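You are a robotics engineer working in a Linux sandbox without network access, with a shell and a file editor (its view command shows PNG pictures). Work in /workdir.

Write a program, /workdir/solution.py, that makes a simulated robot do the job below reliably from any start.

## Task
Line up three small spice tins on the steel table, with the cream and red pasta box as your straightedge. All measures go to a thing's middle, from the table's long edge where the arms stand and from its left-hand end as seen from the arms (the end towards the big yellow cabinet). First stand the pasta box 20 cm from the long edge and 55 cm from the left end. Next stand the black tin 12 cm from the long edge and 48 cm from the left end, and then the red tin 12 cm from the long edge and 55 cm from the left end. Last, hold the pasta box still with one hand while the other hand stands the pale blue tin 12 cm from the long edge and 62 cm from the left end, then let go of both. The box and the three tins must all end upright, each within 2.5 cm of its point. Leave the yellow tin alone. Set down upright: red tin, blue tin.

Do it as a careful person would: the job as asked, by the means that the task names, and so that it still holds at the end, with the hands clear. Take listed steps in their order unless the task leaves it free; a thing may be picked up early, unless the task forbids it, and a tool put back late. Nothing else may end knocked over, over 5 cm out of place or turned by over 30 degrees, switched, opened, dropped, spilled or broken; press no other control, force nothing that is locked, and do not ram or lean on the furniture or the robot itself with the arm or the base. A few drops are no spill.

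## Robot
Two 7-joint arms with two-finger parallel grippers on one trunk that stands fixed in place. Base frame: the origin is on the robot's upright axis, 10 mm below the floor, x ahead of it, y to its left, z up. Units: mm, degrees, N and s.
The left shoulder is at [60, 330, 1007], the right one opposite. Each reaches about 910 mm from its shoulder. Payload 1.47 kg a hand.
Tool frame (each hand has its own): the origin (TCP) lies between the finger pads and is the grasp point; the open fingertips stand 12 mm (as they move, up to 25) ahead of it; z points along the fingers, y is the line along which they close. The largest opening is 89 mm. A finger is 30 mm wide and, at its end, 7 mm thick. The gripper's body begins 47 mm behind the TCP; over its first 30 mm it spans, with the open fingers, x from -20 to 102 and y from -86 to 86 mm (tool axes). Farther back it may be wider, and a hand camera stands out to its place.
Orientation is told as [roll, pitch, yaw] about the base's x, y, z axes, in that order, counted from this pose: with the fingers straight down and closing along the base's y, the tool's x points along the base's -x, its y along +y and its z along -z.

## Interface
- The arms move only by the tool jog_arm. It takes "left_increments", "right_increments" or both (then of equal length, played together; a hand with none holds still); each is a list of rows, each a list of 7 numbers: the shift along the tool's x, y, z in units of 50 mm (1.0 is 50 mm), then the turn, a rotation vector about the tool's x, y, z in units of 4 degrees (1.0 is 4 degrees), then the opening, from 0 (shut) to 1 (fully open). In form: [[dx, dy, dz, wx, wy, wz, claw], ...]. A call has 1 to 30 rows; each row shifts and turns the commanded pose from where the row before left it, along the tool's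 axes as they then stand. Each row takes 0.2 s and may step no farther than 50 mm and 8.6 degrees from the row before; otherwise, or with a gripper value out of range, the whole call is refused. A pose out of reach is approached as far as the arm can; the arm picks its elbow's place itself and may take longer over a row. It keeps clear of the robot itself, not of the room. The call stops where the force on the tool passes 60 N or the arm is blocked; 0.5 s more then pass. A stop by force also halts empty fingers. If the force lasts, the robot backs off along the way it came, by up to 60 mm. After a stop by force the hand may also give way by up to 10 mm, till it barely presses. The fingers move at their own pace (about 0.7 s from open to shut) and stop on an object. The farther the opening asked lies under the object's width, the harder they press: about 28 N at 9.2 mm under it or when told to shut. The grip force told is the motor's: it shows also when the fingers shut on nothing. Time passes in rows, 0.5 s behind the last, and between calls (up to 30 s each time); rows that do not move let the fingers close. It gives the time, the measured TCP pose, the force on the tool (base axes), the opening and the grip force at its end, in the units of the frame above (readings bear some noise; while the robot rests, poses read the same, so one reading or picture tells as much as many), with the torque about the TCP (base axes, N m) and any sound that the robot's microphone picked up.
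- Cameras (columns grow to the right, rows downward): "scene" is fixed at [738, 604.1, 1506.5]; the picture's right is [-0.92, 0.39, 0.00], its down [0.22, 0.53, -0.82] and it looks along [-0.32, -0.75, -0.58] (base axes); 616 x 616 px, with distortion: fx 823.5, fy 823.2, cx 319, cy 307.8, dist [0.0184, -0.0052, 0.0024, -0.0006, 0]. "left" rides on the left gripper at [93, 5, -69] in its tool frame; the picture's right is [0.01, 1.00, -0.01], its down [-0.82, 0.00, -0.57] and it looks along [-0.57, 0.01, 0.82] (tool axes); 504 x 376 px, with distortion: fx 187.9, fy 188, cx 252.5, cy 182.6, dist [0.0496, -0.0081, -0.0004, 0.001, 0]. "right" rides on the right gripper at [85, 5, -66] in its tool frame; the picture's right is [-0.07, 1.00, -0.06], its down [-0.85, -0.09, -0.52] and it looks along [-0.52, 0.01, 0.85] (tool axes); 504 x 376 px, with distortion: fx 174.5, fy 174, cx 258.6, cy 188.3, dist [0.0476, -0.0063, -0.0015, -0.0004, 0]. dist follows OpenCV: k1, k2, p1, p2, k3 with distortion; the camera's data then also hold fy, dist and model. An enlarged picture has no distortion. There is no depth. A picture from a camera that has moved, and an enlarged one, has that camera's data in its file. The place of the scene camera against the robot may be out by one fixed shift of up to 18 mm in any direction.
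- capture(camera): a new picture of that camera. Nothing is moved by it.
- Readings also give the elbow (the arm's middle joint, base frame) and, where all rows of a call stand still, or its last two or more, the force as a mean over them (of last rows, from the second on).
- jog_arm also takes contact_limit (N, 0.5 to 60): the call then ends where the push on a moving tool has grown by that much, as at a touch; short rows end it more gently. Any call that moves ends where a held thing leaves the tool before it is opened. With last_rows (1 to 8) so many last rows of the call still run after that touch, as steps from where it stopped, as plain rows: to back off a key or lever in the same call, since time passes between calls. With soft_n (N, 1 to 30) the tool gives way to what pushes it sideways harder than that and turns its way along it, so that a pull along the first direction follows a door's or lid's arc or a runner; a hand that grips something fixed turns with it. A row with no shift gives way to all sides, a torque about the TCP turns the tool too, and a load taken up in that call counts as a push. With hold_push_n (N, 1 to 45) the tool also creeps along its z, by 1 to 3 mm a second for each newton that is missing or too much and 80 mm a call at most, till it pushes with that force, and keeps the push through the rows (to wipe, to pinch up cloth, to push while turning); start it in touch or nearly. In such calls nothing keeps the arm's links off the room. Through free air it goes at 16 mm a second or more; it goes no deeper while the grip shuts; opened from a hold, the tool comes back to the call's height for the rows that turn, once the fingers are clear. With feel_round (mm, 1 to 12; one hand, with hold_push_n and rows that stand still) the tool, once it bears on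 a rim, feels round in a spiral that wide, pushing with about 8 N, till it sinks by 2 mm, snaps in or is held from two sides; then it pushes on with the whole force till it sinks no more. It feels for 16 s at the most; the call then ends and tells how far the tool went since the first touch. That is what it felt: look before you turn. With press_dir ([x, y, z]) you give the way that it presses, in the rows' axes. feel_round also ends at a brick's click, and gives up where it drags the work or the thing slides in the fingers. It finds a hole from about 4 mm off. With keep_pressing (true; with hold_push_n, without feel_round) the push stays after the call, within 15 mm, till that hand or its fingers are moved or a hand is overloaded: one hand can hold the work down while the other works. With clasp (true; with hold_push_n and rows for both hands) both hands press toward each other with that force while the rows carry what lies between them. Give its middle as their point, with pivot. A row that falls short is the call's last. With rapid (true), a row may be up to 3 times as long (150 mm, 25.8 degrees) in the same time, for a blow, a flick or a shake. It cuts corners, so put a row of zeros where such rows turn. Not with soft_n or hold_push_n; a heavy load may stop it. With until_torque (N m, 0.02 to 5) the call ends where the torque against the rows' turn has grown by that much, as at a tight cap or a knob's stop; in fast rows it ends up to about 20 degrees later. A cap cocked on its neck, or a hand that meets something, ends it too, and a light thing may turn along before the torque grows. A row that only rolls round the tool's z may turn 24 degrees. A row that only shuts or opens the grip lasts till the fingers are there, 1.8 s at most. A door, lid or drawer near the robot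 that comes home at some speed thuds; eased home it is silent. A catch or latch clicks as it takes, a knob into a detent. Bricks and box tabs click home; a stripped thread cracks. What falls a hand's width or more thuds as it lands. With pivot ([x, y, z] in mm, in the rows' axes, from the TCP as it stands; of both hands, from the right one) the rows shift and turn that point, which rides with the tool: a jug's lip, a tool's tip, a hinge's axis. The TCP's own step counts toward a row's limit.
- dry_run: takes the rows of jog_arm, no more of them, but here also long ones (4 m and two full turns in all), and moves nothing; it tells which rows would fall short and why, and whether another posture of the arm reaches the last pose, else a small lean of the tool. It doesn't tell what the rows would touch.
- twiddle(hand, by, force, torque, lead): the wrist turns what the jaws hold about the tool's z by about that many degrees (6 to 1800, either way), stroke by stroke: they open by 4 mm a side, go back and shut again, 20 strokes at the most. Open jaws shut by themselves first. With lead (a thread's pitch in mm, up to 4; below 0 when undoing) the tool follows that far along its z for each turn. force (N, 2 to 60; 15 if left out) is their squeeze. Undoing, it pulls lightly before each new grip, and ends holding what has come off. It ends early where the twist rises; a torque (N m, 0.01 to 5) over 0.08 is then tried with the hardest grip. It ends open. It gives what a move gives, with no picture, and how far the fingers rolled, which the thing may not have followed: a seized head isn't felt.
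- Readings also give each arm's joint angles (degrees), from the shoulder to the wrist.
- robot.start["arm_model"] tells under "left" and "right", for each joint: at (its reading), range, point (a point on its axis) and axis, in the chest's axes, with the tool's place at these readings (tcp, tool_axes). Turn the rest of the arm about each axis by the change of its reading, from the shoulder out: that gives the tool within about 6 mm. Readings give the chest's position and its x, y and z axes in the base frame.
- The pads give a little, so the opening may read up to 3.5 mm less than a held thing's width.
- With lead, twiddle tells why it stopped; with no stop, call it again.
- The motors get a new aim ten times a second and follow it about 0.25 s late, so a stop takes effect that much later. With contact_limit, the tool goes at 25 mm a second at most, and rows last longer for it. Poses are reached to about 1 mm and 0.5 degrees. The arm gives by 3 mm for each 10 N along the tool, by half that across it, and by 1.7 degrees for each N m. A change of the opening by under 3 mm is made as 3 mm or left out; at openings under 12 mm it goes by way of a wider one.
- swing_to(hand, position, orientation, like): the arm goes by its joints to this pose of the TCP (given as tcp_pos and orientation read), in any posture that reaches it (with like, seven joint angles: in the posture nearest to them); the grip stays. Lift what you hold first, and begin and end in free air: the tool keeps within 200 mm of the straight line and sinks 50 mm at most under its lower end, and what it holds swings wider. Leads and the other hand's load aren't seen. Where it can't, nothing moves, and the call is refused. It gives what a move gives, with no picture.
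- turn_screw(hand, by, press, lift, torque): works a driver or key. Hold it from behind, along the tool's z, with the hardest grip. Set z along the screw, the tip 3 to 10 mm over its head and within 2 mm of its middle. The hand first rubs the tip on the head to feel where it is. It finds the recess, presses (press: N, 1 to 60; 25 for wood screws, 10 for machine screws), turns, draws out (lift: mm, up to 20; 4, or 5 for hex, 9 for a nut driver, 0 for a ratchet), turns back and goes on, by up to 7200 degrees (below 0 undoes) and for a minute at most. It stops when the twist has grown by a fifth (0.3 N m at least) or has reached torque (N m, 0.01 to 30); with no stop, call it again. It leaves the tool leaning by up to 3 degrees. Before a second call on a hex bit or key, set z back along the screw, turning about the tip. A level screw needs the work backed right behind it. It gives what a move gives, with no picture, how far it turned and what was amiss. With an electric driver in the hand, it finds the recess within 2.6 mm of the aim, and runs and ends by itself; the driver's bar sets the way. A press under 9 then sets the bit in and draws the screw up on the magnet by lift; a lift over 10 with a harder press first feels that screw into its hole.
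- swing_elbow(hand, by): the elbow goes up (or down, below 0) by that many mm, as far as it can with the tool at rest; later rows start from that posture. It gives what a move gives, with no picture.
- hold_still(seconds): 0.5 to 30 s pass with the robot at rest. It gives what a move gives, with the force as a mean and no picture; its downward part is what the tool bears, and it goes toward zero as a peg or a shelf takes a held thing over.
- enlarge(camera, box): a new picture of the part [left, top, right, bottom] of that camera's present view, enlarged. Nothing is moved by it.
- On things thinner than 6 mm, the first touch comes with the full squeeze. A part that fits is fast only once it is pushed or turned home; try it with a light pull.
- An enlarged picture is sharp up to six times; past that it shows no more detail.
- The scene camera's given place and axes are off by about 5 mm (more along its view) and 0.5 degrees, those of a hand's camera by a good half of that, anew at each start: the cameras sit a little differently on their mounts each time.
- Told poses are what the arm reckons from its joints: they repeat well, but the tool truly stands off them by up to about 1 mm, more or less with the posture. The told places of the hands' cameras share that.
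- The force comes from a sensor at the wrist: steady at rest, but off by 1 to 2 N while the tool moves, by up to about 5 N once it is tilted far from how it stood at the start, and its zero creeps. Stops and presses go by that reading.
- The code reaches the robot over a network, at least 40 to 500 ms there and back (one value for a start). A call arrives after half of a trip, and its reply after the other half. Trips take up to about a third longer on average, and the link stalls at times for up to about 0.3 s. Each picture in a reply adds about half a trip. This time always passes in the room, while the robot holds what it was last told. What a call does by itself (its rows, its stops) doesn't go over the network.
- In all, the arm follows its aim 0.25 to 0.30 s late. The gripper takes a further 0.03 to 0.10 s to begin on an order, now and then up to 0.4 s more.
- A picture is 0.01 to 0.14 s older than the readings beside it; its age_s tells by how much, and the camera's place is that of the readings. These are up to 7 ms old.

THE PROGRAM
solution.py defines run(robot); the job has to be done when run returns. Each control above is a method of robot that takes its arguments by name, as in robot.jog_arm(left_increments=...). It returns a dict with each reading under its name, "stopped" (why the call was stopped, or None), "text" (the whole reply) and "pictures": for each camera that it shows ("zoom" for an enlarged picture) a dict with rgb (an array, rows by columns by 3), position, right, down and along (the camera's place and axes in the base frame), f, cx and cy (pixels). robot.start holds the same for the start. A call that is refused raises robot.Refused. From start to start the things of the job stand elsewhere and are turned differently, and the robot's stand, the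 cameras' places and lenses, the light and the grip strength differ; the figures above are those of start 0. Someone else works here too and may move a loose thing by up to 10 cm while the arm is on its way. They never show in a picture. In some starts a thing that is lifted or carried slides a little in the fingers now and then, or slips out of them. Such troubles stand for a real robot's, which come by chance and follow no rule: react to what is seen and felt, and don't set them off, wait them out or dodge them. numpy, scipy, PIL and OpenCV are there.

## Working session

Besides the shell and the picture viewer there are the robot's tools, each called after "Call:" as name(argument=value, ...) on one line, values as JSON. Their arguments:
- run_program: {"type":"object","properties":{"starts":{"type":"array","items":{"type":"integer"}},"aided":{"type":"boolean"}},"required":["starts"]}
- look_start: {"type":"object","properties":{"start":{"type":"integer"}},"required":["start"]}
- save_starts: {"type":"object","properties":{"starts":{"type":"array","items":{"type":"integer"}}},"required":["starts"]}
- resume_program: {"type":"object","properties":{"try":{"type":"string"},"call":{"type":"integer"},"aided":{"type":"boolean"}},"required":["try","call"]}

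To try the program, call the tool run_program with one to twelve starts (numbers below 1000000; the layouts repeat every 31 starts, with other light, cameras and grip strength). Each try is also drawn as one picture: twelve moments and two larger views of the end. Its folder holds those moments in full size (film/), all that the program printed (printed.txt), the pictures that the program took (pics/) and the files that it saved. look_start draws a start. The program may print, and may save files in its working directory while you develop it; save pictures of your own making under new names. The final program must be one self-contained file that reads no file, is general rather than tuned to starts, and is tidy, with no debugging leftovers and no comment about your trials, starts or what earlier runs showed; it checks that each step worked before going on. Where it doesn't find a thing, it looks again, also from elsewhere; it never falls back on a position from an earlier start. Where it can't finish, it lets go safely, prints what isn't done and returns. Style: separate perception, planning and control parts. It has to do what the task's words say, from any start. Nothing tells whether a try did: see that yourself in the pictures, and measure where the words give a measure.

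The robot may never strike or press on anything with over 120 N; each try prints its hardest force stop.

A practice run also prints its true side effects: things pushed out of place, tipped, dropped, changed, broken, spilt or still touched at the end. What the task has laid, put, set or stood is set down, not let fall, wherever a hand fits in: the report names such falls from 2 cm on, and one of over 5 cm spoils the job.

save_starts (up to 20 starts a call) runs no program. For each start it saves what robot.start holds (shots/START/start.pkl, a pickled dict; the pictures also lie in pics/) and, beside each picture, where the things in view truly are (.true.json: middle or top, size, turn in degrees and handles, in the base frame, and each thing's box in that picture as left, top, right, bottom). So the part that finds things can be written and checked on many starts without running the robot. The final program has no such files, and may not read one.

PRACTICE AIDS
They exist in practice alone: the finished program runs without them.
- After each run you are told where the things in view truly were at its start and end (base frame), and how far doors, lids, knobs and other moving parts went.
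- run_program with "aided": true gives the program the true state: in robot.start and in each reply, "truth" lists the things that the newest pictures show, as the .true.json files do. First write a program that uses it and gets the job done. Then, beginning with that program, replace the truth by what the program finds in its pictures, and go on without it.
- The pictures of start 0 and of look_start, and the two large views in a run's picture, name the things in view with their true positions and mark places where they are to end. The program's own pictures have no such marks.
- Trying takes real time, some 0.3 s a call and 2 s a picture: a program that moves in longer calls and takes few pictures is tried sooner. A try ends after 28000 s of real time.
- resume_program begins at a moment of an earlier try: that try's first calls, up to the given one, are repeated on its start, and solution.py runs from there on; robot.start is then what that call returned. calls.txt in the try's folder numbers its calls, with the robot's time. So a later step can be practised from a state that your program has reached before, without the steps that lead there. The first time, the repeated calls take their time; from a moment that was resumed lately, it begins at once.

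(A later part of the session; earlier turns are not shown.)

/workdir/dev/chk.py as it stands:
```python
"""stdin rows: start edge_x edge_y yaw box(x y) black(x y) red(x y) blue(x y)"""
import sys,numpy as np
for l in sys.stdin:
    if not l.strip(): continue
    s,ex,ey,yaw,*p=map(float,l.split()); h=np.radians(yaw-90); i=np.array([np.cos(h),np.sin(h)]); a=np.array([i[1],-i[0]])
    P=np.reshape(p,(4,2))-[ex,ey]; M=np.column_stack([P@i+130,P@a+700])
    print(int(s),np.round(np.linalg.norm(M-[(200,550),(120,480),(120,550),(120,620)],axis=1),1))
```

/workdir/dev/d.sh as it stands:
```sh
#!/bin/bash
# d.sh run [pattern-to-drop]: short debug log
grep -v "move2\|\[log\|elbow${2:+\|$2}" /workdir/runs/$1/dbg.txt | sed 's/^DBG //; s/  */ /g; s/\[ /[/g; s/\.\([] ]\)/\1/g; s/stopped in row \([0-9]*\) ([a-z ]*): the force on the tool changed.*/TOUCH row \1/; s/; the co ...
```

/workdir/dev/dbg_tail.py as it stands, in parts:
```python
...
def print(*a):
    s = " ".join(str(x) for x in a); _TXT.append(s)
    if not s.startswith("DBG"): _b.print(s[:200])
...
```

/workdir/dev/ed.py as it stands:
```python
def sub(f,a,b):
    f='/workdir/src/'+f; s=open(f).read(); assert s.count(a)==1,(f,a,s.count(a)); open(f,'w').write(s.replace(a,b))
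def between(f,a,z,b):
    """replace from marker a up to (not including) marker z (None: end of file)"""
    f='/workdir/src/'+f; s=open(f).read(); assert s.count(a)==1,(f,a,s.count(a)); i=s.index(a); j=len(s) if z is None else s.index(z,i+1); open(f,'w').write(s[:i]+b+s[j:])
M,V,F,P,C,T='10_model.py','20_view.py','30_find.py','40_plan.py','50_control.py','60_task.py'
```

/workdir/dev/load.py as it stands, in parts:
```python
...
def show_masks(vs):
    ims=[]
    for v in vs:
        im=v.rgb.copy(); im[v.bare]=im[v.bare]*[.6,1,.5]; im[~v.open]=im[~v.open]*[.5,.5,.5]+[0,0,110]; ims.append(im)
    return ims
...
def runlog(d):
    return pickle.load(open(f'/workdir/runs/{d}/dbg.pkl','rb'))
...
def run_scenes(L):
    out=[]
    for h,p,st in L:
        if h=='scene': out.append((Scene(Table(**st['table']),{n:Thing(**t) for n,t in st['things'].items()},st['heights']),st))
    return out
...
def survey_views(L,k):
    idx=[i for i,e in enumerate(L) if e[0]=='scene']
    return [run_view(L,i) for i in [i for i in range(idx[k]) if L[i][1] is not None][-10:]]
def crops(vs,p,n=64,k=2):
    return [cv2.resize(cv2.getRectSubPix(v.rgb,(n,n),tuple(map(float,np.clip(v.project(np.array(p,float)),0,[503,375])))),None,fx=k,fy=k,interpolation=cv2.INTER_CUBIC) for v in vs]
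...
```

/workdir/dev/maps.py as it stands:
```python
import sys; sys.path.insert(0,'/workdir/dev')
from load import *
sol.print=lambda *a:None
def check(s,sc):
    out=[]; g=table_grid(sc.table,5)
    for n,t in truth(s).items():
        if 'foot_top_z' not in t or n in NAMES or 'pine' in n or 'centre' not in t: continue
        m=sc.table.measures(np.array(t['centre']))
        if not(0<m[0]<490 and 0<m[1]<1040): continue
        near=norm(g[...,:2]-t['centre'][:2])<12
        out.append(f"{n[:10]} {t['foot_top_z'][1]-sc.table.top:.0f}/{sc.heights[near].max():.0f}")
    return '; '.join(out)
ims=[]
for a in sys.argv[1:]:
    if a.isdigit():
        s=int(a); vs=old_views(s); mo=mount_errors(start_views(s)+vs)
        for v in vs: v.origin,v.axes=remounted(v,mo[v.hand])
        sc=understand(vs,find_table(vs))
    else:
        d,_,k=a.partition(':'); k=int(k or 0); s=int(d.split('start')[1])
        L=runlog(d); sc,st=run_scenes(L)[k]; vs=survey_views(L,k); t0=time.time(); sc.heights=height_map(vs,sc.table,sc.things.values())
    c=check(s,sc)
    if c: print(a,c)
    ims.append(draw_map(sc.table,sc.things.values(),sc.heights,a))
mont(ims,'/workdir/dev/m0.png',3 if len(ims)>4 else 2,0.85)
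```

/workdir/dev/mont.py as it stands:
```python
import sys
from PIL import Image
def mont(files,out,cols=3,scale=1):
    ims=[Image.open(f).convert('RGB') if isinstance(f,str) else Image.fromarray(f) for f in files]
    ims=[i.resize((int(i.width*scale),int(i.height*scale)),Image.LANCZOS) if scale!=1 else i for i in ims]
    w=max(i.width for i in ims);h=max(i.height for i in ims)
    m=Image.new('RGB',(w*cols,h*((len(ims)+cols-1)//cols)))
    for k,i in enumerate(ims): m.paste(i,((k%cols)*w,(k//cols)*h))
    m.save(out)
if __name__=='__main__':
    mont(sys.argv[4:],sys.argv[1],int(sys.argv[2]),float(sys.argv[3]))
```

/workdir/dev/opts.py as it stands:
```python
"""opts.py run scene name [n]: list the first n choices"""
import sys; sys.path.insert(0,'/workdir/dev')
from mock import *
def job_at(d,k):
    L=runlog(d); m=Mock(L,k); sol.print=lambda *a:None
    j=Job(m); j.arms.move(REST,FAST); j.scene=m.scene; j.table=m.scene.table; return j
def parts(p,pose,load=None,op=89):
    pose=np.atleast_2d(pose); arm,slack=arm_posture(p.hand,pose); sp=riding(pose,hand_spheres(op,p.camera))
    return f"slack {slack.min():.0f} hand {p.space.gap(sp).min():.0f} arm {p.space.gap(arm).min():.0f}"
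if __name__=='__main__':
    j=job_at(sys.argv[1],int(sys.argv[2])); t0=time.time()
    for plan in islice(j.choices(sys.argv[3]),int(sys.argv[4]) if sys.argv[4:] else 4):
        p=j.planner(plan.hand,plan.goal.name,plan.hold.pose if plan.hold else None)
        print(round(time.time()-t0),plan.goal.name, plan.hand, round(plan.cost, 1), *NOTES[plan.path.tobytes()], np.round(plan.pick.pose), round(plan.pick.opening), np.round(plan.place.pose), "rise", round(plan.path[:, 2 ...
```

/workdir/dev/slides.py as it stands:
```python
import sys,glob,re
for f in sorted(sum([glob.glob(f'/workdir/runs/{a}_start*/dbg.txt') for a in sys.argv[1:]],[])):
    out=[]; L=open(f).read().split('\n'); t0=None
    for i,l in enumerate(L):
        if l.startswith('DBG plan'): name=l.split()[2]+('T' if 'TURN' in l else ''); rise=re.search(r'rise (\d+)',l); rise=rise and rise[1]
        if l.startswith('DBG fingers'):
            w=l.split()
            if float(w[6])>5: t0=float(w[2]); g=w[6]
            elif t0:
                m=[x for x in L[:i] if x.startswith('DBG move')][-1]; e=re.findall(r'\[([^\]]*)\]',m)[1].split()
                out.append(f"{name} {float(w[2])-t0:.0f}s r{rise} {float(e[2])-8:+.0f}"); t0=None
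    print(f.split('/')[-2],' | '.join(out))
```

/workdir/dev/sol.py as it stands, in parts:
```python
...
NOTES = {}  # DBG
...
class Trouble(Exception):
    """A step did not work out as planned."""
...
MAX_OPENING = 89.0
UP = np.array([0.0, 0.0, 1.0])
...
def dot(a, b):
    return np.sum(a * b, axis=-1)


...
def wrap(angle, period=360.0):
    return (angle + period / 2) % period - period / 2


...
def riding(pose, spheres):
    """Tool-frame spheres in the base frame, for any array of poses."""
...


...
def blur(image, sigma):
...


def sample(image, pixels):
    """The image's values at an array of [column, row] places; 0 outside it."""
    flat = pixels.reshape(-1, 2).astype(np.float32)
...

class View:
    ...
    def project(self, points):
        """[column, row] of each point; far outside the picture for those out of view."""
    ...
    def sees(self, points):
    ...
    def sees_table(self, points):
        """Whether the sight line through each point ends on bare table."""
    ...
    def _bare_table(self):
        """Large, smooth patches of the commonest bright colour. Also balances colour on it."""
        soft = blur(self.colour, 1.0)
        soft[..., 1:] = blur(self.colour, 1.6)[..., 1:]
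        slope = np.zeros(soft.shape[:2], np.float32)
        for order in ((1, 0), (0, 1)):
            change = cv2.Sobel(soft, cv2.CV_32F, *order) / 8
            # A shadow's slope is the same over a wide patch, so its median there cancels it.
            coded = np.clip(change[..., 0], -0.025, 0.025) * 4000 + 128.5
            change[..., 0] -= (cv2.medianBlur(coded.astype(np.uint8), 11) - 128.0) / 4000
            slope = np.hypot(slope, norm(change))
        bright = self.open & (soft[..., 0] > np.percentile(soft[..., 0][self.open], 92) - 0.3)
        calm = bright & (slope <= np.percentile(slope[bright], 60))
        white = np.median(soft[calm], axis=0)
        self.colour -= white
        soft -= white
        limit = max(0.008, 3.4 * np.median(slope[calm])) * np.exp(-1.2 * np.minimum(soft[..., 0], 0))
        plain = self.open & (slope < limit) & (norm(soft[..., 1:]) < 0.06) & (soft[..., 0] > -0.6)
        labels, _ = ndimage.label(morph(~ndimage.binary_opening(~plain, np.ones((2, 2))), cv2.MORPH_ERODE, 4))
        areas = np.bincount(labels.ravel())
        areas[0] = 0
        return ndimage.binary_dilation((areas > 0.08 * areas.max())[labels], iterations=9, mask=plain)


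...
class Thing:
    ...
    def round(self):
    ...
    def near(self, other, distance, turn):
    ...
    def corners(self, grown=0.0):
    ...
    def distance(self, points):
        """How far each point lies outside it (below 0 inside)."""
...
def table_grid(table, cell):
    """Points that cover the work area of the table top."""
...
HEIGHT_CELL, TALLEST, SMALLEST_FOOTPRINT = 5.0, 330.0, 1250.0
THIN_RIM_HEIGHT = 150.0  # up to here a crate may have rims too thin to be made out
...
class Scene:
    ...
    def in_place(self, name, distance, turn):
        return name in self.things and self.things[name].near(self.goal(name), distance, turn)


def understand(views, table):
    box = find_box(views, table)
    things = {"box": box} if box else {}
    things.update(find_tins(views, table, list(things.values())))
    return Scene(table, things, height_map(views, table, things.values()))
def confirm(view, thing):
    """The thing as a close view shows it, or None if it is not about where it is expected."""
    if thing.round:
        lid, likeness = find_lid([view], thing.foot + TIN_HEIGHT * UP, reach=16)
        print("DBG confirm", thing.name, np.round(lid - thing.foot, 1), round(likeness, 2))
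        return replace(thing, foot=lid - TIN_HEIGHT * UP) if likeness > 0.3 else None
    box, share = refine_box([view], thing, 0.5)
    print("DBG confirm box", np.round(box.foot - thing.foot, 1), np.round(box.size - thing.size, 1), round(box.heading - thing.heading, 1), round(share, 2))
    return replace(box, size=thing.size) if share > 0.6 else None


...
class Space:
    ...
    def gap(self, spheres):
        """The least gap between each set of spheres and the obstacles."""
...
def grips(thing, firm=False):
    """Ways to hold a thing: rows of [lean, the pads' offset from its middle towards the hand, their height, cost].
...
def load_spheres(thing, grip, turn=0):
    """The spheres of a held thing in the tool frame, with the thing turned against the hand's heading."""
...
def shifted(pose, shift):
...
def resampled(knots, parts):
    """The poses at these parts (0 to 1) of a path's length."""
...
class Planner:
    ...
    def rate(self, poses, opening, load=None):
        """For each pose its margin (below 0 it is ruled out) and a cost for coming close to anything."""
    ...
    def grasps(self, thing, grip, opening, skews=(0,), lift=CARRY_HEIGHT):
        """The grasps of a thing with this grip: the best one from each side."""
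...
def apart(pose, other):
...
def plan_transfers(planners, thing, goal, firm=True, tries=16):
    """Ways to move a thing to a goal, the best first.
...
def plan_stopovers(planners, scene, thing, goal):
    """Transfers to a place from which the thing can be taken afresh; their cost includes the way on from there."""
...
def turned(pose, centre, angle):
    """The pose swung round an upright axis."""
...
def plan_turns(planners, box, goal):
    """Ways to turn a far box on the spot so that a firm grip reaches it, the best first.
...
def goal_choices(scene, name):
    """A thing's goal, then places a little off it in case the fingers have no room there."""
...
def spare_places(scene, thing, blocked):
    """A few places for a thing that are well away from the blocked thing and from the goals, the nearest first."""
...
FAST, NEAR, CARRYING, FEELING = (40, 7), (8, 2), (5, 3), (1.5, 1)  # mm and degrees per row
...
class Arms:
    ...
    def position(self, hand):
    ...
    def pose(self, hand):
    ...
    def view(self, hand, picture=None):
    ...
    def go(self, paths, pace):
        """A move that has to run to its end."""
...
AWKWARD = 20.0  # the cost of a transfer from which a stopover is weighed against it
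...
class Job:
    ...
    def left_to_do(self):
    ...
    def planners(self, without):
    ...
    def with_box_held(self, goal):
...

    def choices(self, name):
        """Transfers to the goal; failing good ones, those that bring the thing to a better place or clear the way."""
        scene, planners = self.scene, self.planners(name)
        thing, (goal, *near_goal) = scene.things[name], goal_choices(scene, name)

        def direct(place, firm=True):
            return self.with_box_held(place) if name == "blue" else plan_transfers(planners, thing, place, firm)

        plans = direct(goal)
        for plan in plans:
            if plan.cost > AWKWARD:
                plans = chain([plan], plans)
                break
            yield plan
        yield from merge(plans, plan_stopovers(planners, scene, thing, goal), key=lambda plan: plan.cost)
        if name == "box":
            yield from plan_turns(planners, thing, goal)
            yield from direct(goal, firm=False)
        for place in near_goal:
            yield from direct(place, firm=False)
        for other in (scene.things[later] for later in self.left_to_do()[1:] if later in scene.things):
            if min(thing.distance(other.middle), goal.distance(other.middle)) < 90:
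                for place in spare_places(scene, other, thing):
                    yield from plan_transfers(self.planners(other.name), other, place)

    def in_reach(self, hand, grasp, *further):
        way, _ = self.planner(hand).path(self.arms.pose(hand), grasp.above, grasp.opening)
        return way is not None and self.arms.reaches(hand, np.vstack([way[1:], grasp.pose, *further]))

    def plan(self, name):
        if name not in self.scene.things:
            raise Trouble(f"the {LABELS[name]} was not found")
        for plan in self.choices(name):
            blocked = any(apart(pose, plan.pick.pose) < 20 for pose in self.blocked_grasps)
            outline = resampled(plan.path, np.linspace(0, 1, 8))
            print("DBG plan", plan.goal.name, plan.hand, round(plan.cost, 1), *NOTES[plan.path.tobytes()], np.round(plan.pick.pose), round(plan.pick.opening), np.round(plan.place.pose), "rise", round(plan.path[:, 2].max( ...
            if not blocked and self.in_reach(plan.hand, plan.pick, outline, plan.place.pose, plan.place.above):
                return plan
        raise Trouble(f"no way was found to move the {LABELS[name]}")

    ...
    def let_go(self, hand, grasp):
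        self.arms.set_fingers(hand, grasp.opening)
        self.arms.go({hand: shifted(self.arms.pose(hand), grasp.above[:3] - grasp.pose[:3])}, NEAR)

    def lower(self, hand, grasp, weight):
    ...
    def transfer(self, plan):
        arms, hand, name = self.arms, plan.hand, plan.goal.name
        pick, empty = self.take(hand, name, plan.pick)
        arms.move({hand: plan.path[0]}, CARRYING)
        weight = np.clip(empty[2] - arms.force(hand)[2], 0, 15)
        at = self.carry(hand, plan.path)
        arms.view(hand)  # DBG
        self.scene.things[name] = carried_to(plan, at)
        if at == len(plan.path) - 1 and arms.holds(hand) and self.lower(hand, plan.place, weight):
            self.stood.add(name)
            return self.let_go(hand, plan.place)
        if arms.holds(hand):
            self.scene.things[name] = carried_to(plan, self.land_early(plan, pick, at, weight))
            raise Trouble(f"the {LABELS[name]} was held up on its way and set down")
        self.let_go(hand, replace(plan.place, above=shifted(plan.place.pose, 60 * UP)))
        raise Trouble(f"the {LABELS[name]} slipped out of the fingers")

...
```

```bash
cd /workdir && python3 dev/chk.py <<'E'
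1 572 -336 84 655 -195 586 -119 574 -192 570 -254
5 570 -296 87 647 -143 573 -77 568 -146 563 -214
9 533 -298 90 598 -148 522 -80 521 -152 524 -217
11 539 -190 91 605 -39 523 30 525 -40 528 -109
12 573 -247 93 637 -95 553 -30 561 -94 561 -169
15 581 -262 89 654 -114 573 -43 574 -113 569 -189
19 592 -312 84 676 -169 603 -92 597 -162 588 -240
48 500 -348 83 582 -208 515 -130 506 -198 492 -274
33 563 -242 88 640 -95 561 -23 560 -93 558 -163
35 598 -214 95 654 -62 570 2 577 -66 582 -138
37 612 -257 87 689 -110 614 -39 612 -107 603 -183
47 546 -342 84 633 -202 562 -123 553 -192 545 -260
E
python3 dev/slides.py 012; for s in 9 12 35 37 47 48; do echo == $s; W=165 dev/d.sh 012_start$s 'move \|strain\|fingers \|scene\|confirm'; done
```

```text
1 [2.5 3.  7.3 1.5]
5 [6.9 1.9 0.3 2. ]
9 [5.  2.2 4.5 1.4]
11 [1.4 2.2 1.4 1.3]
12 [2.4 2.6 6.9 2.6]
15 [0.9 2.2 1.2 7.9]
19 [1.7 2.1 0.8 8.9]
48 [ 5.8  2.5  2.4 10.3]
33 [1.9 1.3 2.2 2.6]
35 [3.6 2.6 2.1 3. ]
37 [1.2 2.3 2.2 7.2]
47 [2.5 3.1 1.3 1.5]
012_start1 box 21s r30 +1 | black 25s r30 -1 | red 24s r30 -1 | blue 8s r30 -9 | blue 13s r30 +0
012_start11 box 26s r30 +1 | black 30s r30 -1 | red 27s r30 -0 | blue 22s r30 +0
012_start12 box 31s r30 +1 | black 25s r30 +1 | red 24s r33 -0 | blue 13s r30 +31 | blue 16s r30 +0
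012_start15 box 26s r30 +1 | black 25s r30 +3 | red 25s r30 -0 | blue 18s r30 +0
012_start19 box 24s r30 -0 | black 26s r30 +0 | red 25s r30 +12 | blue 15s r30 +29
012_start33 box 24s r30 +0 | black 22s r30 +0 | red 26s r30 +1 | blue 18s r30 -0
012_start35 blue 11s r30 +1 | boxT 3s r0 -8 | box 28s r30 +1 | black 36s r30 +7 | red 27s r30 -1 | blue 24s r30 +0
012_start37 boxT 6s r0 -7 | box 14s r30 +34 | box 29s r30 +0 | black 21s r30 +1 | red 24s r30 +0 | blue 12s r30 +31 | blue 15s r30 -0
012_start47 black 16s r30 -0 | boxT 5s r0 -9 | box 24s r30 +3 | black 27s r30 +1 | red 29s r30 -0 | blue 24s r30 +0
012_start48 box 43s r30 +1 | box 17s r30 +0 | black 23s r36 -0 | red 25s r30 +1 | blue 18s r30 +0
012_start5 box 29s r30 -0 | black 35s r30 +0 | red 31s r30 +0 | blue 15s r30 +0
012_start9 box 12s r30 -6 | box 20s r30 +0 | black 25s r30 +0 | red 23s r30 +13 | blue 19s r30 +0
== 9
plan box right 6.7 [5.4 0.8 2.1 1.3] offset 29 depth 38 [682 111 1037 90 78] 89 [601 -184 1037 90 78] rise 30
Looking again: the pasta box slipped out of the fingers
plan box right 4.2 [3.5 1.6 0.8 0.7] offset 0 depth 30 [619 11 1047 88 18] 89 [601 -152 1047 90 18] rise 30
plan black right 3.0 [1.7 0.4 0.5 1.3] offset 0 depth 29 [524 167 933 -30 53] 89 [518 -79 933 -30 53] rise 30
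plan red right 9.7 [8.1 0.3 6.4 1.6] offset 0 depth 25 [463 55 939 -38 29] 89 [519 -149 939 -52 29] rise 30
plan blue right 5.9 [5 1 3.3 0.9] offset 0 depth 29 [595 -354 934 45 41] 89 [519 -223 934 60 41] rise 30 hold [598 -107 1045 -90 48]
== 12
plan box left 6.3 [5 1.2 0.6 1.4] offset 34 depth 48 [645 292 1038 -87 84] 89 [634 -58 1038 -87 84] rise 30
plan black left 5.3 [3.9 1.1 2.3 1.4] offset 0 depth 29 [503 125 930 75 23] 89 [551 -31 930 38 23] rise 30
plan red left 9.0 [7.3 0.8 4.8 1.6] offset 0 depth 29 [483 45 930 -83 -25] 89 [555 -102 930 -128 -25] rise 33
plan blue right 6.0 [5.3 1.2 2.9 0.7] offset 0 depth 29 [639 -228 928 60 65] 89 [558 -173 928 52 65] rise 30 hold [633 -49 1028 -87 66]
Looking again: the pale blue tin was held up on its way and set down
plan blue right 5.3 [4.8 0.8 2.8 0.5] offset 0 depth 29 [606 -233 928 45 65] 89 [558 -173 928 52 65] rise 30 hold [634 -49 1027 -87 66]
== 35
plan blue right 1.5 [1.5 0.3 0.4 0.1] offset 0 depth 29 [703 -206 938 -60 47] 89 [727 -213 938 -60 47] rise 30
plan box left 30.3 TURN 12 skew 6 [2 6.5 14.6] offset 38 depth 60 [776 239 1032 -79 88] 89 [768 237 1032 -67 88] rise 0
plan box left 19.1 [14.2 5.9 2.8 4.9] offset 38 depth 30 [766 236 1064 -72 48] 74 [652 -20 1064 -85 48] rise 30
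plan black left 7.7 [3.9 1 2 3.8] offset 0 depth 29 [629 330 939 -30 23] 89 [568 1 939 38 23] rise 30
plan red left 7.6 [5.9 0.5 4.1 1.7] offset 0 depth 29 [533 131 939 -113 -25] 89 [574 -69 939 -127 -25] rise 30
plan blue right 18.7 [15.8 9.5 5 2.9] offset 0 depth 25 [726 -215 943 -30 23] 89 [580 -136 943 -45 23] rise 30 hold [651 -18 1066 -86 36]
== 37
plan box left 26.5 TURN -36 skew -30 [6.8 0.9 9.5] offset 42 depth 60 [773 144 1037 57 88] 89 [748 155 1037 21 88] rise 0
plan box right 13.8 [11.7 2.9 3.1 2.1] offset 41 depth 30 [765 162 1071 25 54] 89 [688 -156 1071 87 54] rise 30
Looking again: the right hand fell short
plan box right 11.1 [9.7 2.3 1.9 1.4] offset 42 depth 30 [760 124 1071 49 48] 89 [688 -157 1071 87 48] rise 30
plan black left 4.0 [3.2 0.5 2.5 0.8] offset 0 depth 29 [615 122 935 38 23] 89 [613 -38 935 30 23] rise 30
plan red right 10.3 [8.1 0.6 5.9 2.2] offset 0 depth 29 [527 73 935 -90 -25] 89 [609 -109 935 -135 -25] rise 30
Looking again: the red tin is not where it was
plan red right 10.9 [9.1 1.2 5.9 1.8] offset 0 depth 29 [535 19 935 -68 -25] 89 [609 -109 935 -135 -25] rise 30
plan blue right 11.5 [10.4 4.6 4.5 1.1] offset 0 depth 29 [665 -245 935 -135 -25] 89 [605 -179 935 -128 -25] rise 30 hold [692 -65 1040 -93 72]
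Looking again: the pale blue tin was held up on its way and set down
plan blue right 8.8 [8.1 2.2 4.5 0.7] offset 0 depth 29 [629 -233 935 -150 -25] 89 [605 -179 935 -128 -25] rise 30 hold [692 -65 1039 -93 72]
== 47
plan black left 3.1 [2.6 1.2 0.9 0.5] offset 0 depth 29 [653 -9 943 23 23] 89 [600 62 943 53 23] rise 30
plan box right 37.9 TURN -12 skew -9 [8.7 8.5 11 ] offset 32 depth 22 [768 -47 1086 75 54] 89 [761 -45 1086 63 54] rise 0
plan box right 10.1 [9 3.6 0.9 1.1] offset 41 depth 38 [759 -53 1069 69 66] 89 [627 -246 1069 84 66] rise 30
plan black left 6.0 [4.3 0.9 3.1 1.6] offset 0 depth 29 [601 61 943 52 23] 89 [559 -124 943 30 23] rise 30
plan red right 11.2 [9.4 0.5 6.7 1.9] offset 0 depth 25 [571 -20 948 120 -25] 89 [552 -191 948 120 -25] rise 30
plan blue right 9.5 [8.3 0.7 6.3 1.2] offset 0 depth 25 [581 -480 947 -60 29] 89 [544 -261 947 -60 29] rise 30 hold [638 -151 1050 -96 66]
== 48
plan box left 21.5 [6.4 2.5 0.9 5.8] offset 32 depth 38 [706 215 1058 -97 88] 89 [467 -177 1058 -97 88] rise 30
plan box right 2.4 [1.9 0.9 0.9 0.5] offset 0 depth 38 [460 -213 1063 82 0] 89 [584 -208 1063 83 0] rise 30
plan black right 5.2 [2.7 0.3 1.4 2.5] offset 0 depth 29 [570 99 930 -38 47] 89 [511 -128 930 -15 47] rise 36
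plan red right 10.5 [8.7 0.4 7 1.8] offset 0 depth 25 [501 -7 935 -68 29] 89 [504 -197 935 -60 29] rise 30
plan blue right 7.5 [6.8 0.8 4.8 0.7] offset 0 depth 29 [554 -345 931 -128 -25] 89 [495 -269 931 -135 -25] rise 30 hold [588 -160 1078 -97 36]
```

```bash
cd /workdir && W=170 dev/d.sh 012_start37 | awk '/plan box right 13.8/{f=1} /plan box right 11.1/{f=0} f' | grep -v scene | tail -17; python3 dev/maps.py 012_start35 012_start35:1 012_start35:2 012_start35:3 012_start47 012_start47:1; cat > /tmp/a.py <<'E'
import sys; sys.path.insert(0,'/workdir/dev')
from opts import *
for d,k in (('012_start35',0),('012_start35',2),('012_start47',0)):
  j=job_at(d,k); box=j.scene.things['box']; pl=j.planners('box')
  picks = [(planner, grip, pick) for planner in pl for grip in grips(box) for pick in planner.grasps(box, grip, MAX_OPENING, skews=np.arange(-30, 31, 3), lift=0)]
  print(d,k,len(picks))
  for angle in (-12,12):
    R=[]
    for planner,grip,pick in picks:
      load = np.vstack([load_spheres(box, grip, turn) for turn in (wrap(box.heading - pick.pose[3], 180), 0)])
      path = np.array([turned(pick.pose, box.foot, part) for part in np.linspace(0, angle, 8)]+[turned(pick.above, box.foot, angle)])
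      R.append((planner.rate(path[1:],89,load)[0].min(),planner.hand,str(pick.pose),parts(planner,path),round(planner.space.gap(riding(path,load)).min())))
    for r in sorted(R)[-2:]: print(angle,*r[1:])
E
python3 /tmp/a.py
```

```text
move 147.1 right [713 137 1143 25 54] [-0.2 -0.1 0.1 0.3 0.2] [0.9, -2.7, 2.0] 88.8 0.1 [14 40 39 63 -57 37 41] 
confirm box [1.5 -0.8 0 ] [-0.5 -0.3 -0.6] 0.2 1.0
move 153.5 right [765 162 1071 25 54] [0 0.3 0.9 -0.1 0 ] [1.1, -2.6, 1.8] 88.8 0.0 [29 55 18 44 -40 32 31] 
fingers 155.1 right 46.9 58.4 28.3 [1.3, -2.0, 2.0] [0.38, 0.04, 0.33] 
move 158.2 right [765 162 1101 25 54] [0.2 0.4 0.3 -0.1 -0.2] [1.0, -2.4, -1.5] 58.4 27.9 [30 58 19 34 -37 39 26] 
move 161.5 right [760 122 1101 51 54] [0.5 0.2 3.6 -0.1 0.4] [0.4, -2.5, 1.5] 58.8 0.0 [7 53 47 53 -24 32 -15] TOUCH row 12
strain 8 39 [-1.6 0.7 3 ]
move 165.0 right [764 129 1101 49 54] [-0.3 -0.8 3.7 0.2 0.3] [0.4, -3.4, 6.2] 58.0 27.8 [18 49 27 52 -3 30 -22] 
move 166.9 right [764 129 1063 49 54] [-0.1 -0.4 41.8 0 0.3] [0.1, -2.7, 2.4] 58.0 27.8 [18 49 26 52 -3 30 -22] TOUCH row 5
fingers 169.3 right 89.0 88.4 0.1 [0.6, -2.5, 1.2] [0.12, 0.14, 0.27] 
move 171.9 right [763 129 1189 49 54] [-1.7 -0.7 -23.3 0.1 -0 ] [0.7, -2.7, 1.6] 88.4 0.1 [25 59 23 21 -4 49 -20] 
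Looking again: the right hand fell short
move 175.2 right [671 19 1197 44 42] [-0.3 0 -0.1 -0.4 -0 ] [0.5, -2.0, 1.2] 88.4 0.1 [10 19 22 75 4 47 -17] 
move 177.1 right [598 -98 1240 35 35] [0.4 -0.1 0.7 0.2 0.1] [0.4, -1.6, 0.6] 88.4 0.0 [2 0 18 86 10 60 -18] 
move 179.0 right [540 -222 1286 23 33] [-0.4 0.2 -0.5 0.1 -0.1] [0.9, -1.9, 1.1] 88.4 0.1 [-4 -15 10 92 12 71 -17] 
move 180.8 right [467 -344 1311 10 33] [-0.5 0.2 0.2 -0.3 0.2] [0.8, -1.6, 1.3] 88.4 0.1 [-9 -27 1 98 10 77 -17] 
move 182.6 right [400 -470 1340 0 35] [0.8 -0.4 0.4 -0.2 -0.2] [1.0, -1.4, 1.2] 88.4 0.1 [-15 -30 -10 94 9 84 -23] 
012_start35 0 159
-12 left [ 775.9  234.1 1031.6  -73.3   88. ] slack -7 hand 1 arm 81 2
-12 left [ 776.3  229.1 1031.6  -73.3   88. ] slack -5 hand -1 arm 79 3
12 left [ 777.3  224.2 1069.9  -82.3   84. ] slack 15 hand 1 arm 98 5
12 left [ 777.3  224.2 1053.9  -82.3   84. ] slack 17 hand 1 arm 98 5
012_start35 2 127
-12 right [ 780.6  160.8 1070.4   64.6   84. ] slack 4 hand 2 arm 98 -2
-12 right [ 780.6  160.9 1070.8   64.6   78. ] slack 4 hand 2 arm 98 -2
12 left [ 776.3  233.9 1062.1  -79.4   88. ] slack 28 hand 2 arm 98 1
12 left [ 776.3  233.9 1070.1  -79.4   88. ] slack 27 hand 2 arm 98 1
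012_start47 0 106
-12 right [ 767.5  -46.8 1087.    72.3   48. ] slack 17 hand 15 arm 59 -2
-12 right [ 767.5  -47.1 1086.7   75.3   54. ] slack 20 hand 3 arm 44 2
12 right [ 765.9  -52.4 1069.2   60.3   78. ] slack 34 hand -10 arm 42 -10
12 right [ 765.9  -56.9 1086.7   63.3   54. ] slack -5 hand -9 arm 37 -8
```

View /workdir/dev/m0.png

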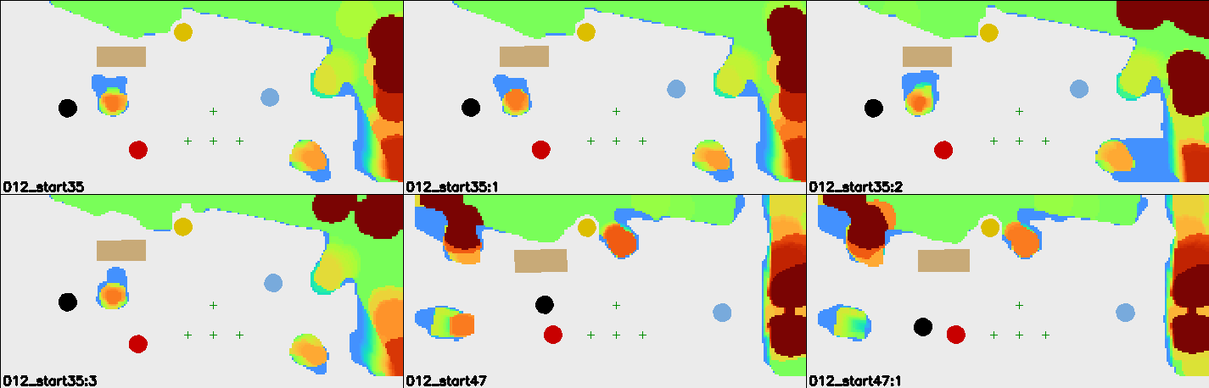

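```bash
cd /workdir && W=190 dev/d.sh 012_start9 | grep -v scene | sed -n '6,17p'; cat > /tmp/a.py <<'E'
import sys; sys.path.insert(0,'/workdir/dev')
from load import *
sol.print=lambda *a:None
rows=[]
L=runlog('012_start47'); vs=survey_views(L,1); c=np.array([629,257,1105.])
for v in vs:
    px=v.project(c[None]); print(v.hand,v.sees(c[None]),np.round(sample(blur(v.colour,1),px)*100),sample(v.bare,px),end='; ')
a=crops(vs,c-[0,0,80],110,1.25)
for v,im in zip(vs,show_masks(vs)): v.rgb=im
rows+=[np.hstack(a),np.hstack(crops(vs,c-[0,0,80],110,1.25))]
Image.fromarray(np.vstack(rows)).save('/workdir/dev/m0.png')
E
python3 /tmp/a.py
```

```text
move 59.1 right [682 111 1117 90 78] [-0.4 -0.8 0.5 0.1 -0.1] [-0.6, 0.1, -1.2] 88.8 0.1 [13 42 13 63 74 64 -100] 
confirm box [4.6 2.7 0 ] [-0.1 -0.3 -5.6] 0.2 1.0
move 63.6 right [682 111 1037 90 78] [0.6 -0.5 0.4 -0 0.4] [-0.3, -0.1, -1.0] 88.8 0.0 [12 46 15 69 78 61 -110] 
fingers 66.0 right 40.3 50.5 20.0 [0.4, -0.7, -1.1] [0.26, 0.01, -0.1] 
move 68.1 right [682 111 1067 90 78] [-0.2 1 -0.8 -0.1 -0.1] [-0.8, -0.1, -6.0] 50.5 19.9 [12 44 14 67 76 61 -106] 
move 72.2 right [643 43 1067 88 78] [0.2 -0.7 0.6 0.3 -0.1] [-0.4, 0.1, -5.7] 50.5 20.0 [4 30 15 88 80 65 -114] 
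strain 8 32 [0.2 -0.4 0.3]
move 76.0 right [618 -30 1067 87 78] [1.9 16.7 1.9 -0.2 0.4] [-1.6, -0.3, -0.8] 51.6 0.2 [-2 22 14 99 82 69 -118] TOUCH row 15
strain 14 32 [-0.3 0.8 5.2]
fingers 77.8 right 89.0 88.8 0.0 [-0.4, 0.0, -1.0] [0.18, -0.02, -0.08] 
move 80.4 right [620 -13 1127 87 78] [0.5 0.1 0 0 -0 ] [-0.7, -0.1, -1.3] 88.8 0.0 [-2 18 14 96 80 70 -111] 
Looking again: the pasta box slipped out of the fingers
left [ True] [[19. -5. -2.]] [0.]; right [False] [[0. 0. 0.]] [0.]; left [ True] [[28. -4.  1.]] [0.]; right [False] [[0. 0. 0.]] [0.]; left [ True] [[12.  1.  3.]] [1.]; right [False] [[0. 0. 0.]] [0.]; left [ True] [[28. -0.  2.]] [1.]; right [ True] [[25. -0.  2.]] [0.]; left [ True] [[22. -5. -2.]] [0.]; right [ True] [[28. -0.  3.]] [0.]; 
```

View /workdir/dev/m0.png

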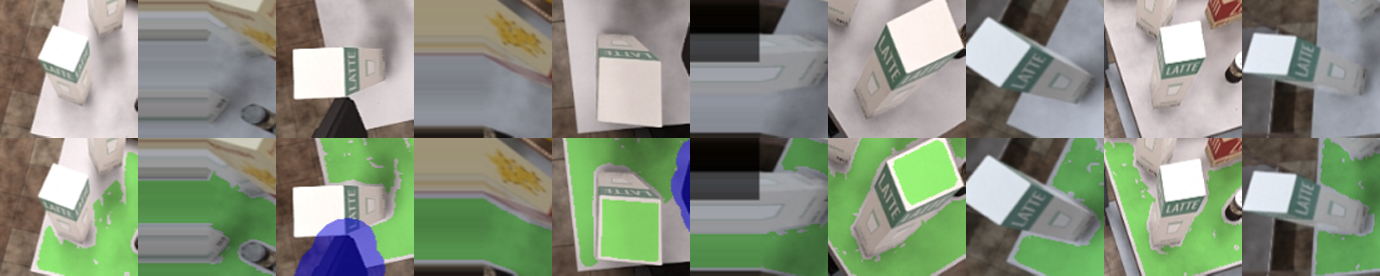

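```bash
cd /workdir && cat > /tmp/e.py <<'E'
import sys; sys.path.insert(0,'/workdir/dev')
from ed import *
sub(V,'''        areas[0] = 0
        return ndimage.binary_dilation((areas > 0.08 * areas.max())[labels], iterations=9, mask=plain)
''','''        whiter = np.bincount(labels.ravel(), soft[..., 0].ravel()) > 0.08 * areas
        areas[0] = 0
        return ndimage.binary_dilation((areas > np.where(whiter, 0.6, 0.08) * areas.max())[labels], iterations=9, mask=plain)
''')
sub(F,'''        return name in self.things and self.things[name].near(self.goal(name), distance, turn)
''','''        return name in self.things and self.things[name].near(self.goal(name), distance, turn)

    def with_room_round(self, name):
        """The scene with the low patches right beside a thing taken for table that the thing hides or shades."""
        beside = self.things[name].distance(table_grid(self.table, HEIGHT_CELL)) < 50
        return replace(self, heights=np.where(beside & (self.heights <= THIN_RIM_HEIGHT), 0, self.heights))
''')
between(T,'    def choices(self','    def in_reach','''    def to_goal(self, goal, firm):
        if goal.name == "blue":
            return self.with_box_held(goal)
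        return plan_transfers(self.planners(goal.name), self.scene.things[goal.name], goal, firm)

    def choices(self, name):
        """Transfers to the goal; failing good ones, those that bring the thing to a better place."""
        thing, goal = self.scene.things[name], self.scene.goal(name)
        plans = self.to_goal(goal, firm=True)
        for plan in plans:
            if plan.cost > AWKWARD:
                plans = chain([plan], plans)
                break
            yield plan
        planners = self.planners(name)
        yield from merge(plans, plan_stopovers(planners, self.scene, thing, goal), key=lambda plan: plan.cost)
        if name == "box":
            yield from plan_turns(planners, thing, goal)

    def last_resorts(self, name):
        """Transfers with a lesser grip or to just beside the goal, then those that move a later tin out of the way."""
        thing, goals = self.scene.things[name], goal_choices(self.scene, name)
        for goal in goals[thing.round:]:
            yield from self.to_goal(goal, firm=False)
        later = [self.scene.things[other] for other in self.left_to_do()[1:] if other in self.scene.things]
        for crowded, other in product((thing, goals[0]), later):
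            if crowded.distance(other.middle) < 90:
                for place in spare_places(self.scene, other, thing):
                    yield from plan_transfers(self.planners(other.name), other, place)

''')
between(T,'        for plan in self.choices(name):','        raise Trouble(f"no way','''        roomier = self.scene.with_room_round(name)
        for scene, plans in ((self.scene, self.choices), (roomier, self.choices), (roomier, self.last_resorts)):
            self.scene = scene
            for plan in filter(self.workable, plans(name)):
                return plan
''')
sub(T,'''    def plan(self, name):''','''    def workable(self, plan):
        print("DBG plan", plan.goal.name, plan.hand, round(plan.cost, 1), *NOTES[plan.path.tobytes()], np.round(plan.pick.pose), round(plan.pick.opening), np.round(plan.place.pose), "rise", round(plan.path[:, 2].max() - plan.pick.pose[2]), *(["hold", np.round(plan.hold.pose)] if plan.hold else []))
        if any(apart(pose, plan.pick.pose) < 20 for pose in self.blocked_grasps):
            return False
        outline = resampled(plan.path, np.linspace(0, 1, 8))
        return self.in_reach(plan.hand, plan.pick, outline, plan.place.pose, plan.place.above)

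    def plan(self, name):''')
sub(T,'''        self.arms.go({hand: shifted(self.arms.pose(hand), grasp.above[:3] - grasp.pose[:3])}, NEAR)
''','''        way_out = grasp.above[:3] - grasp.pose[:3]
        way_out[2] = max(grasp.above[2] - self.arms.position(hand)[2], 20)
        self.arms.go({hand: shifted(self.arms.pose(hand), way_out)}, NEAR)
''')
sub(T,'above=shifted(plan.place.pose, 60 * UP)))','above=shifted(plan.place.pose, 85 * UP)))')
E
python3 /tmp/e.py; for s in 15 48 19; do W=150 dev/d.sh 012_start$s 'strain' | awk '/plan blue/{f=1} f' | grep -v "move.* left" | tail -n +5 | sed 's/\[[-0-9 ]*\] \(TOUCH.*\)\?$/\1/' | awk 'NR<=3 || /TOUCH|fingers.*right|scene/'; done;  python3 dev/maps.py 012_start47 012_start47:1 012_start47:2 012_start47:3 010_start16 009_start13
```

```text
move 338.5 right [466 -397 1168 -64 5] [0.7 0.4 0.2 -0 -0.2] [0.3, 0.4, 0.2] 88.3 0.0 
move 340.7 right [500 -360 1081 -96 -10] [-0.3 -0.5 0.1 -0.1 -0.2] [0.4, 0.5, 0.4] 88.3 0.1 
move 342.9 right [533 -324 995 -127 -25] [0.1 0.4 0 0.2 0.2] [0.0, 0.9, 1.1] 88.3 0.0 
fingers 349.3 right 36.0 48.0 28.0 [-0.4, 0.5, 2.3] [-0.21, 0.02, -0.04] 
move 365.8 right [571 -186 916 -128 -25] [0.2 -0 8.3 0 0.1] [-0.3, 1.0, 1.2] 48.0 27.5 TOUCH row 25
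fingers 367.1 right 56.0 56.4 0.0 [-0.4, 0.9, 1.0] [-0.19, 0.0, -0.04] 
scene [460.9 437.4 887.2] -0.81 box [654 -116] [134 59 188] 89 blue [569 -191] yellow [757 -37] black [573 -45] red [574 -115] done {'red', 'box', 'bl
move 439.4 right [477 -407 1171 -64 5] [-0.6 0.3 -0.3 -0.1 0.1] [-0.6, -0.4, 0.2] 88.4 0.1 
move 441.7 right [516 -376 1087 -96 -10] [0.1 0.2 0.3 0.1 0.1] [-0.2, -0.5, 0.1] 88.4 0.0 
move 443.9 right [554 -345 1002 -128 -25] [0.2 -0.5 -0.8 0 -0.1] [0.1, -0.8, 0.1] 88.4 0.0 
fingers 449.8 right 36.0 47.3 26.4 [0.1, -0.7, 0.2] [0.1, 0.01, 0.04] 
move 466.6 right [495 -269 923 -135 -25] [0.6 -0.1 8.3 0.2 -0 ] [0.0, -0.4, 1.0] 47.3 27.4 TOUCH row 24
fingers 467.9 right 56.0 56.0 0.0 [0.3, -0.3, 0.4] [0.02, 0.04, 0.03] 
scene [454 362.4 894.5] -7.13 box [579 -209] [139 59 202] 83 red [503 -200] yellow [750 -103] black [514 -129] blue [489 -275] done {'red', 'box', 'bl
move 311.7 right [567 -418 1108 38 22] [0.3 -0.7 -0.6 -0.1 0.1] [-0.3, 0.0, -0.1] 88.7 0.0 
move 313.3 right [648 -385 996 60 23] [-0.1 -0.5 -0.1 0.2 -0.3] [-1.0, 0.2, 0.1] 88.7 0.0 
confirm blue [1 1 62] 0.64
fingers 318.6 right 36.0 47.9 28.2 [-0.7, 0.2, 0.3] [-0.02, -0.12, -0.03] 
move 332.3 right [589 -234 917 82 23] [-0.7 -0.8 37.2 0.3 -0.1] [-0.3, -0.4, 0.5] 46.4 26.7 TOUCH row 4
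fingers 333.5 right 56.0 56.4 0.0 [-0.5, -0.1, -0.4] [0.05, -0.09, -0.03] 
scene [530.7 396.8 888.2] -5.61 box [675 -170] [123 53 177] 85 blue [588 -241] black [602 -92] red [596 -162] yellow [837 -65] done {'blue', 'box', 'r
010_start16 milk carto 202/220
009_start13 water bott 279/295; milk carto 207/330
```

```bash
cd /workdir && for s in 15 48 19 1 12; do echo == $s; W=170 dev/d.sh 012_start$s | grep "confirm\|scene\|fingers.* 36" | tail -5 | sed 's/scene.*\(blue \[[^]]*\]\).*/\1/'; done; cat > /tmp/a.py <<'E'
import sys; sys.path.insert(0,'/workdir/dev')
from load import *
ims=[]
for d in ('012_start15','012_start48','012_start19'):
    L=runlog(d)
    idx=[i for i,e in enumerate(L) if e[1] is not None and e[0]=='right' and e[2]['right_tcp_pos'][2]<1100][-2:]
    ims+=[L[i][1]['rgb'][40:330,140:370] for i in idx]
mont(ims,'/workdir/dev/m1.png',6,1)
a,b=Image.open('/workdir/dev/m0.png'),Image.open('/workdir/dev/m1.png'); m=Image.new('RGB',(b.width,a.height+b.height)); m.paste(a,(0,0)); m.paste(b,(0,a.height)); m.save('/workdir/dev/m1.png')
E
python3 /tmp/a.py
```

```text
== 15
confirm box [-1.8 -2.9 0 ] [-0 -1.5 -4.2] 0.0 0.95
confirm blue [2 8 62] 0.54
fingers 349.3 right 36.0 48.0 28.0 [-0.4, 0.5, 2.3] [-0.21, 0.02, -0.04] 
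fingers 367.1 right 56.0 56.4 0.0 [-0.4, 0.9, 1.0] [-0.19, 0.0, -0.04] 
blue [569 -191]
== 48
blue [555 -344]
confirm box [4.2 0.5 0 ] [-0.6 -0.3 -1.2] -0.8 1.0
confirm blue [6 8 62] 0.46
fingers 449.8 right 36.0 47.3 26.4 [0.1, -0.7, 0.2] [0.1, 0.01, 0.04] 
blue [489 -275]
== 19
blue [649 -384]
confirm box [-1 0.3 0 ] [0 -0.5 -0.2] -0.0 1.0
confirm blue [1 1 62] 0.64
fingers 318.6 right 36.0 47.9 28.2 [-0.7, 0.2, 0.3] [-0.02, -0.12, -0.03] 
blue [588 -241]
== 1
blue [506 -273]
confirm box [0.1 2.7 0 ] [0.1 -0.4 -0.1] -0.4 1.0
confirm blue [3 3 62] 0.6
fingers 398.4 right 36.0 47.7 28.3 [-1.3, 0.7, 0.0] [-0.05, -0.15, -0.05] 
blue [569 -257]
== 12
blue [608 -231]
confirm box [-0.8 -1.2 0 ] [-0.3 -0.1 -3 ] -0.0 0.9
confirm blue [-1 0 62] 0.6
fingers 482.4 right 36.0 47.5 24.2 [0.3, -0.2, 0.2] [0.06, 0.03, 0.08] 
blue [561 -171]
```

View /workdir/dev/m1.png

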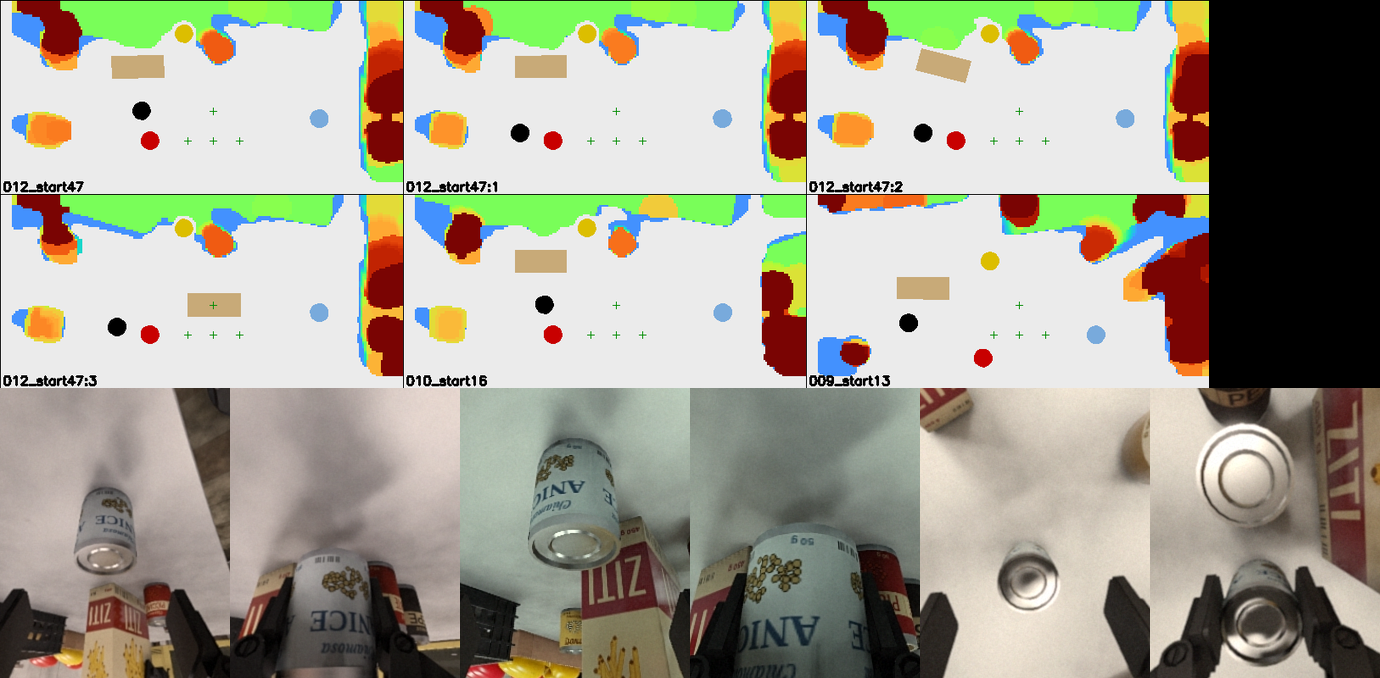

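```bash
cd /workdir && cat > /tmp/e.py <<'E'
import sys; sys.path.insert(0,'/workdir/dev')
from ed import *
sub(F,'''        print("DBG confirm", thing.name, np.round(lid - thing.foot, 1), round(likeness, 2))
''','''        # A slanting view takes a slight error in the lid's height for a shift along its line of sight.
        sight = (lid - view.origin) / (lid - view.origin)[2] - UP
        lid = lid + sight * np.clip(dot(thing.foot - lid, sight) / (dot(sight, sight) + 0.1), -3, 3)
        print("DBG confirm", thing.name, np.round(lid - thing.foot, 1), round(likeness, 2))
''')
E
python3 /tmp/e.py; grep -h "Looking again" runs/0{08,09,10,11,12}*/dbg.txt | sort | uniq -c; cat > /tmp/a.py <<'E'
import sys; sys.path.insert(0,'/workdir/dev')
from load import *
from collections import defaultdict
sol.print=lambda *a:None
S=defaultdict(list); G=defaultdict(list)
for d in sorted(os.listdir('runs')):
    if d[:3] not in ('011','012'): continue
    L=runlog(d); scs=run_scenes(L)
    for k in (0,len(scs)-1):
        vs=survey_views(L,k)
        for n,t in scs[k][0].things.items():
            S[n]+=[v.sees_table(t.corners(grown=-10)).mean() for v in vs]
    for n,t in scs[0][0].things.items():
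        if n!='yellow': G[n]+=[v.sees_table(t.corners(grown=-10)).mean() for v in vs]
for n in S: print(n,np.round(np.percentile(S[n],[50,90,99,100])*100),n in G and np.round(np.percentile(G[n],[10,25,50,75])*100))
E
time python3 /tmp/a.py
```

```text
      5 Looking again: no way was found to move the pasta box
      4 Looking again: the black tin is not where it was
      1 Looking again: the black tin slipped out of the fingers
     22 Looking again: the black tin was not found
      1 Looking again: the hand did not get round the pasta box
      3 Looking again: the pale blue tin is not where it was
      3 Looking again: the pale blue tin was held up on its way and set down
      2 Looking again: the pale blue tin was not found
      1 Looking again: the pasta box slipped out of the fingers
      1 Looking again: the pasta box was held up on its way and set down
      2 Looking again: the pasta box was not found
      2 Looking again: the red tin is not where it was
      2 Looking again: the red tin was not found
      1 Looking again: the right hand fell short
box [0. 0. 0. 0.] [  0.  50.  75. 100.]
yellow [ 0.  0.  6. 42.] False
black [0. 0. 3. 8.] [  0.  52. 100. 100.]
blue [ 0.  0.  6. 33.] [  0.  13.  99. 100.]
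red [ 0.  0.  1. 19.] [  0.  54. 100. 100.]
real	0m19.402s
user	0m18.745s
sys	0m0.560s
```

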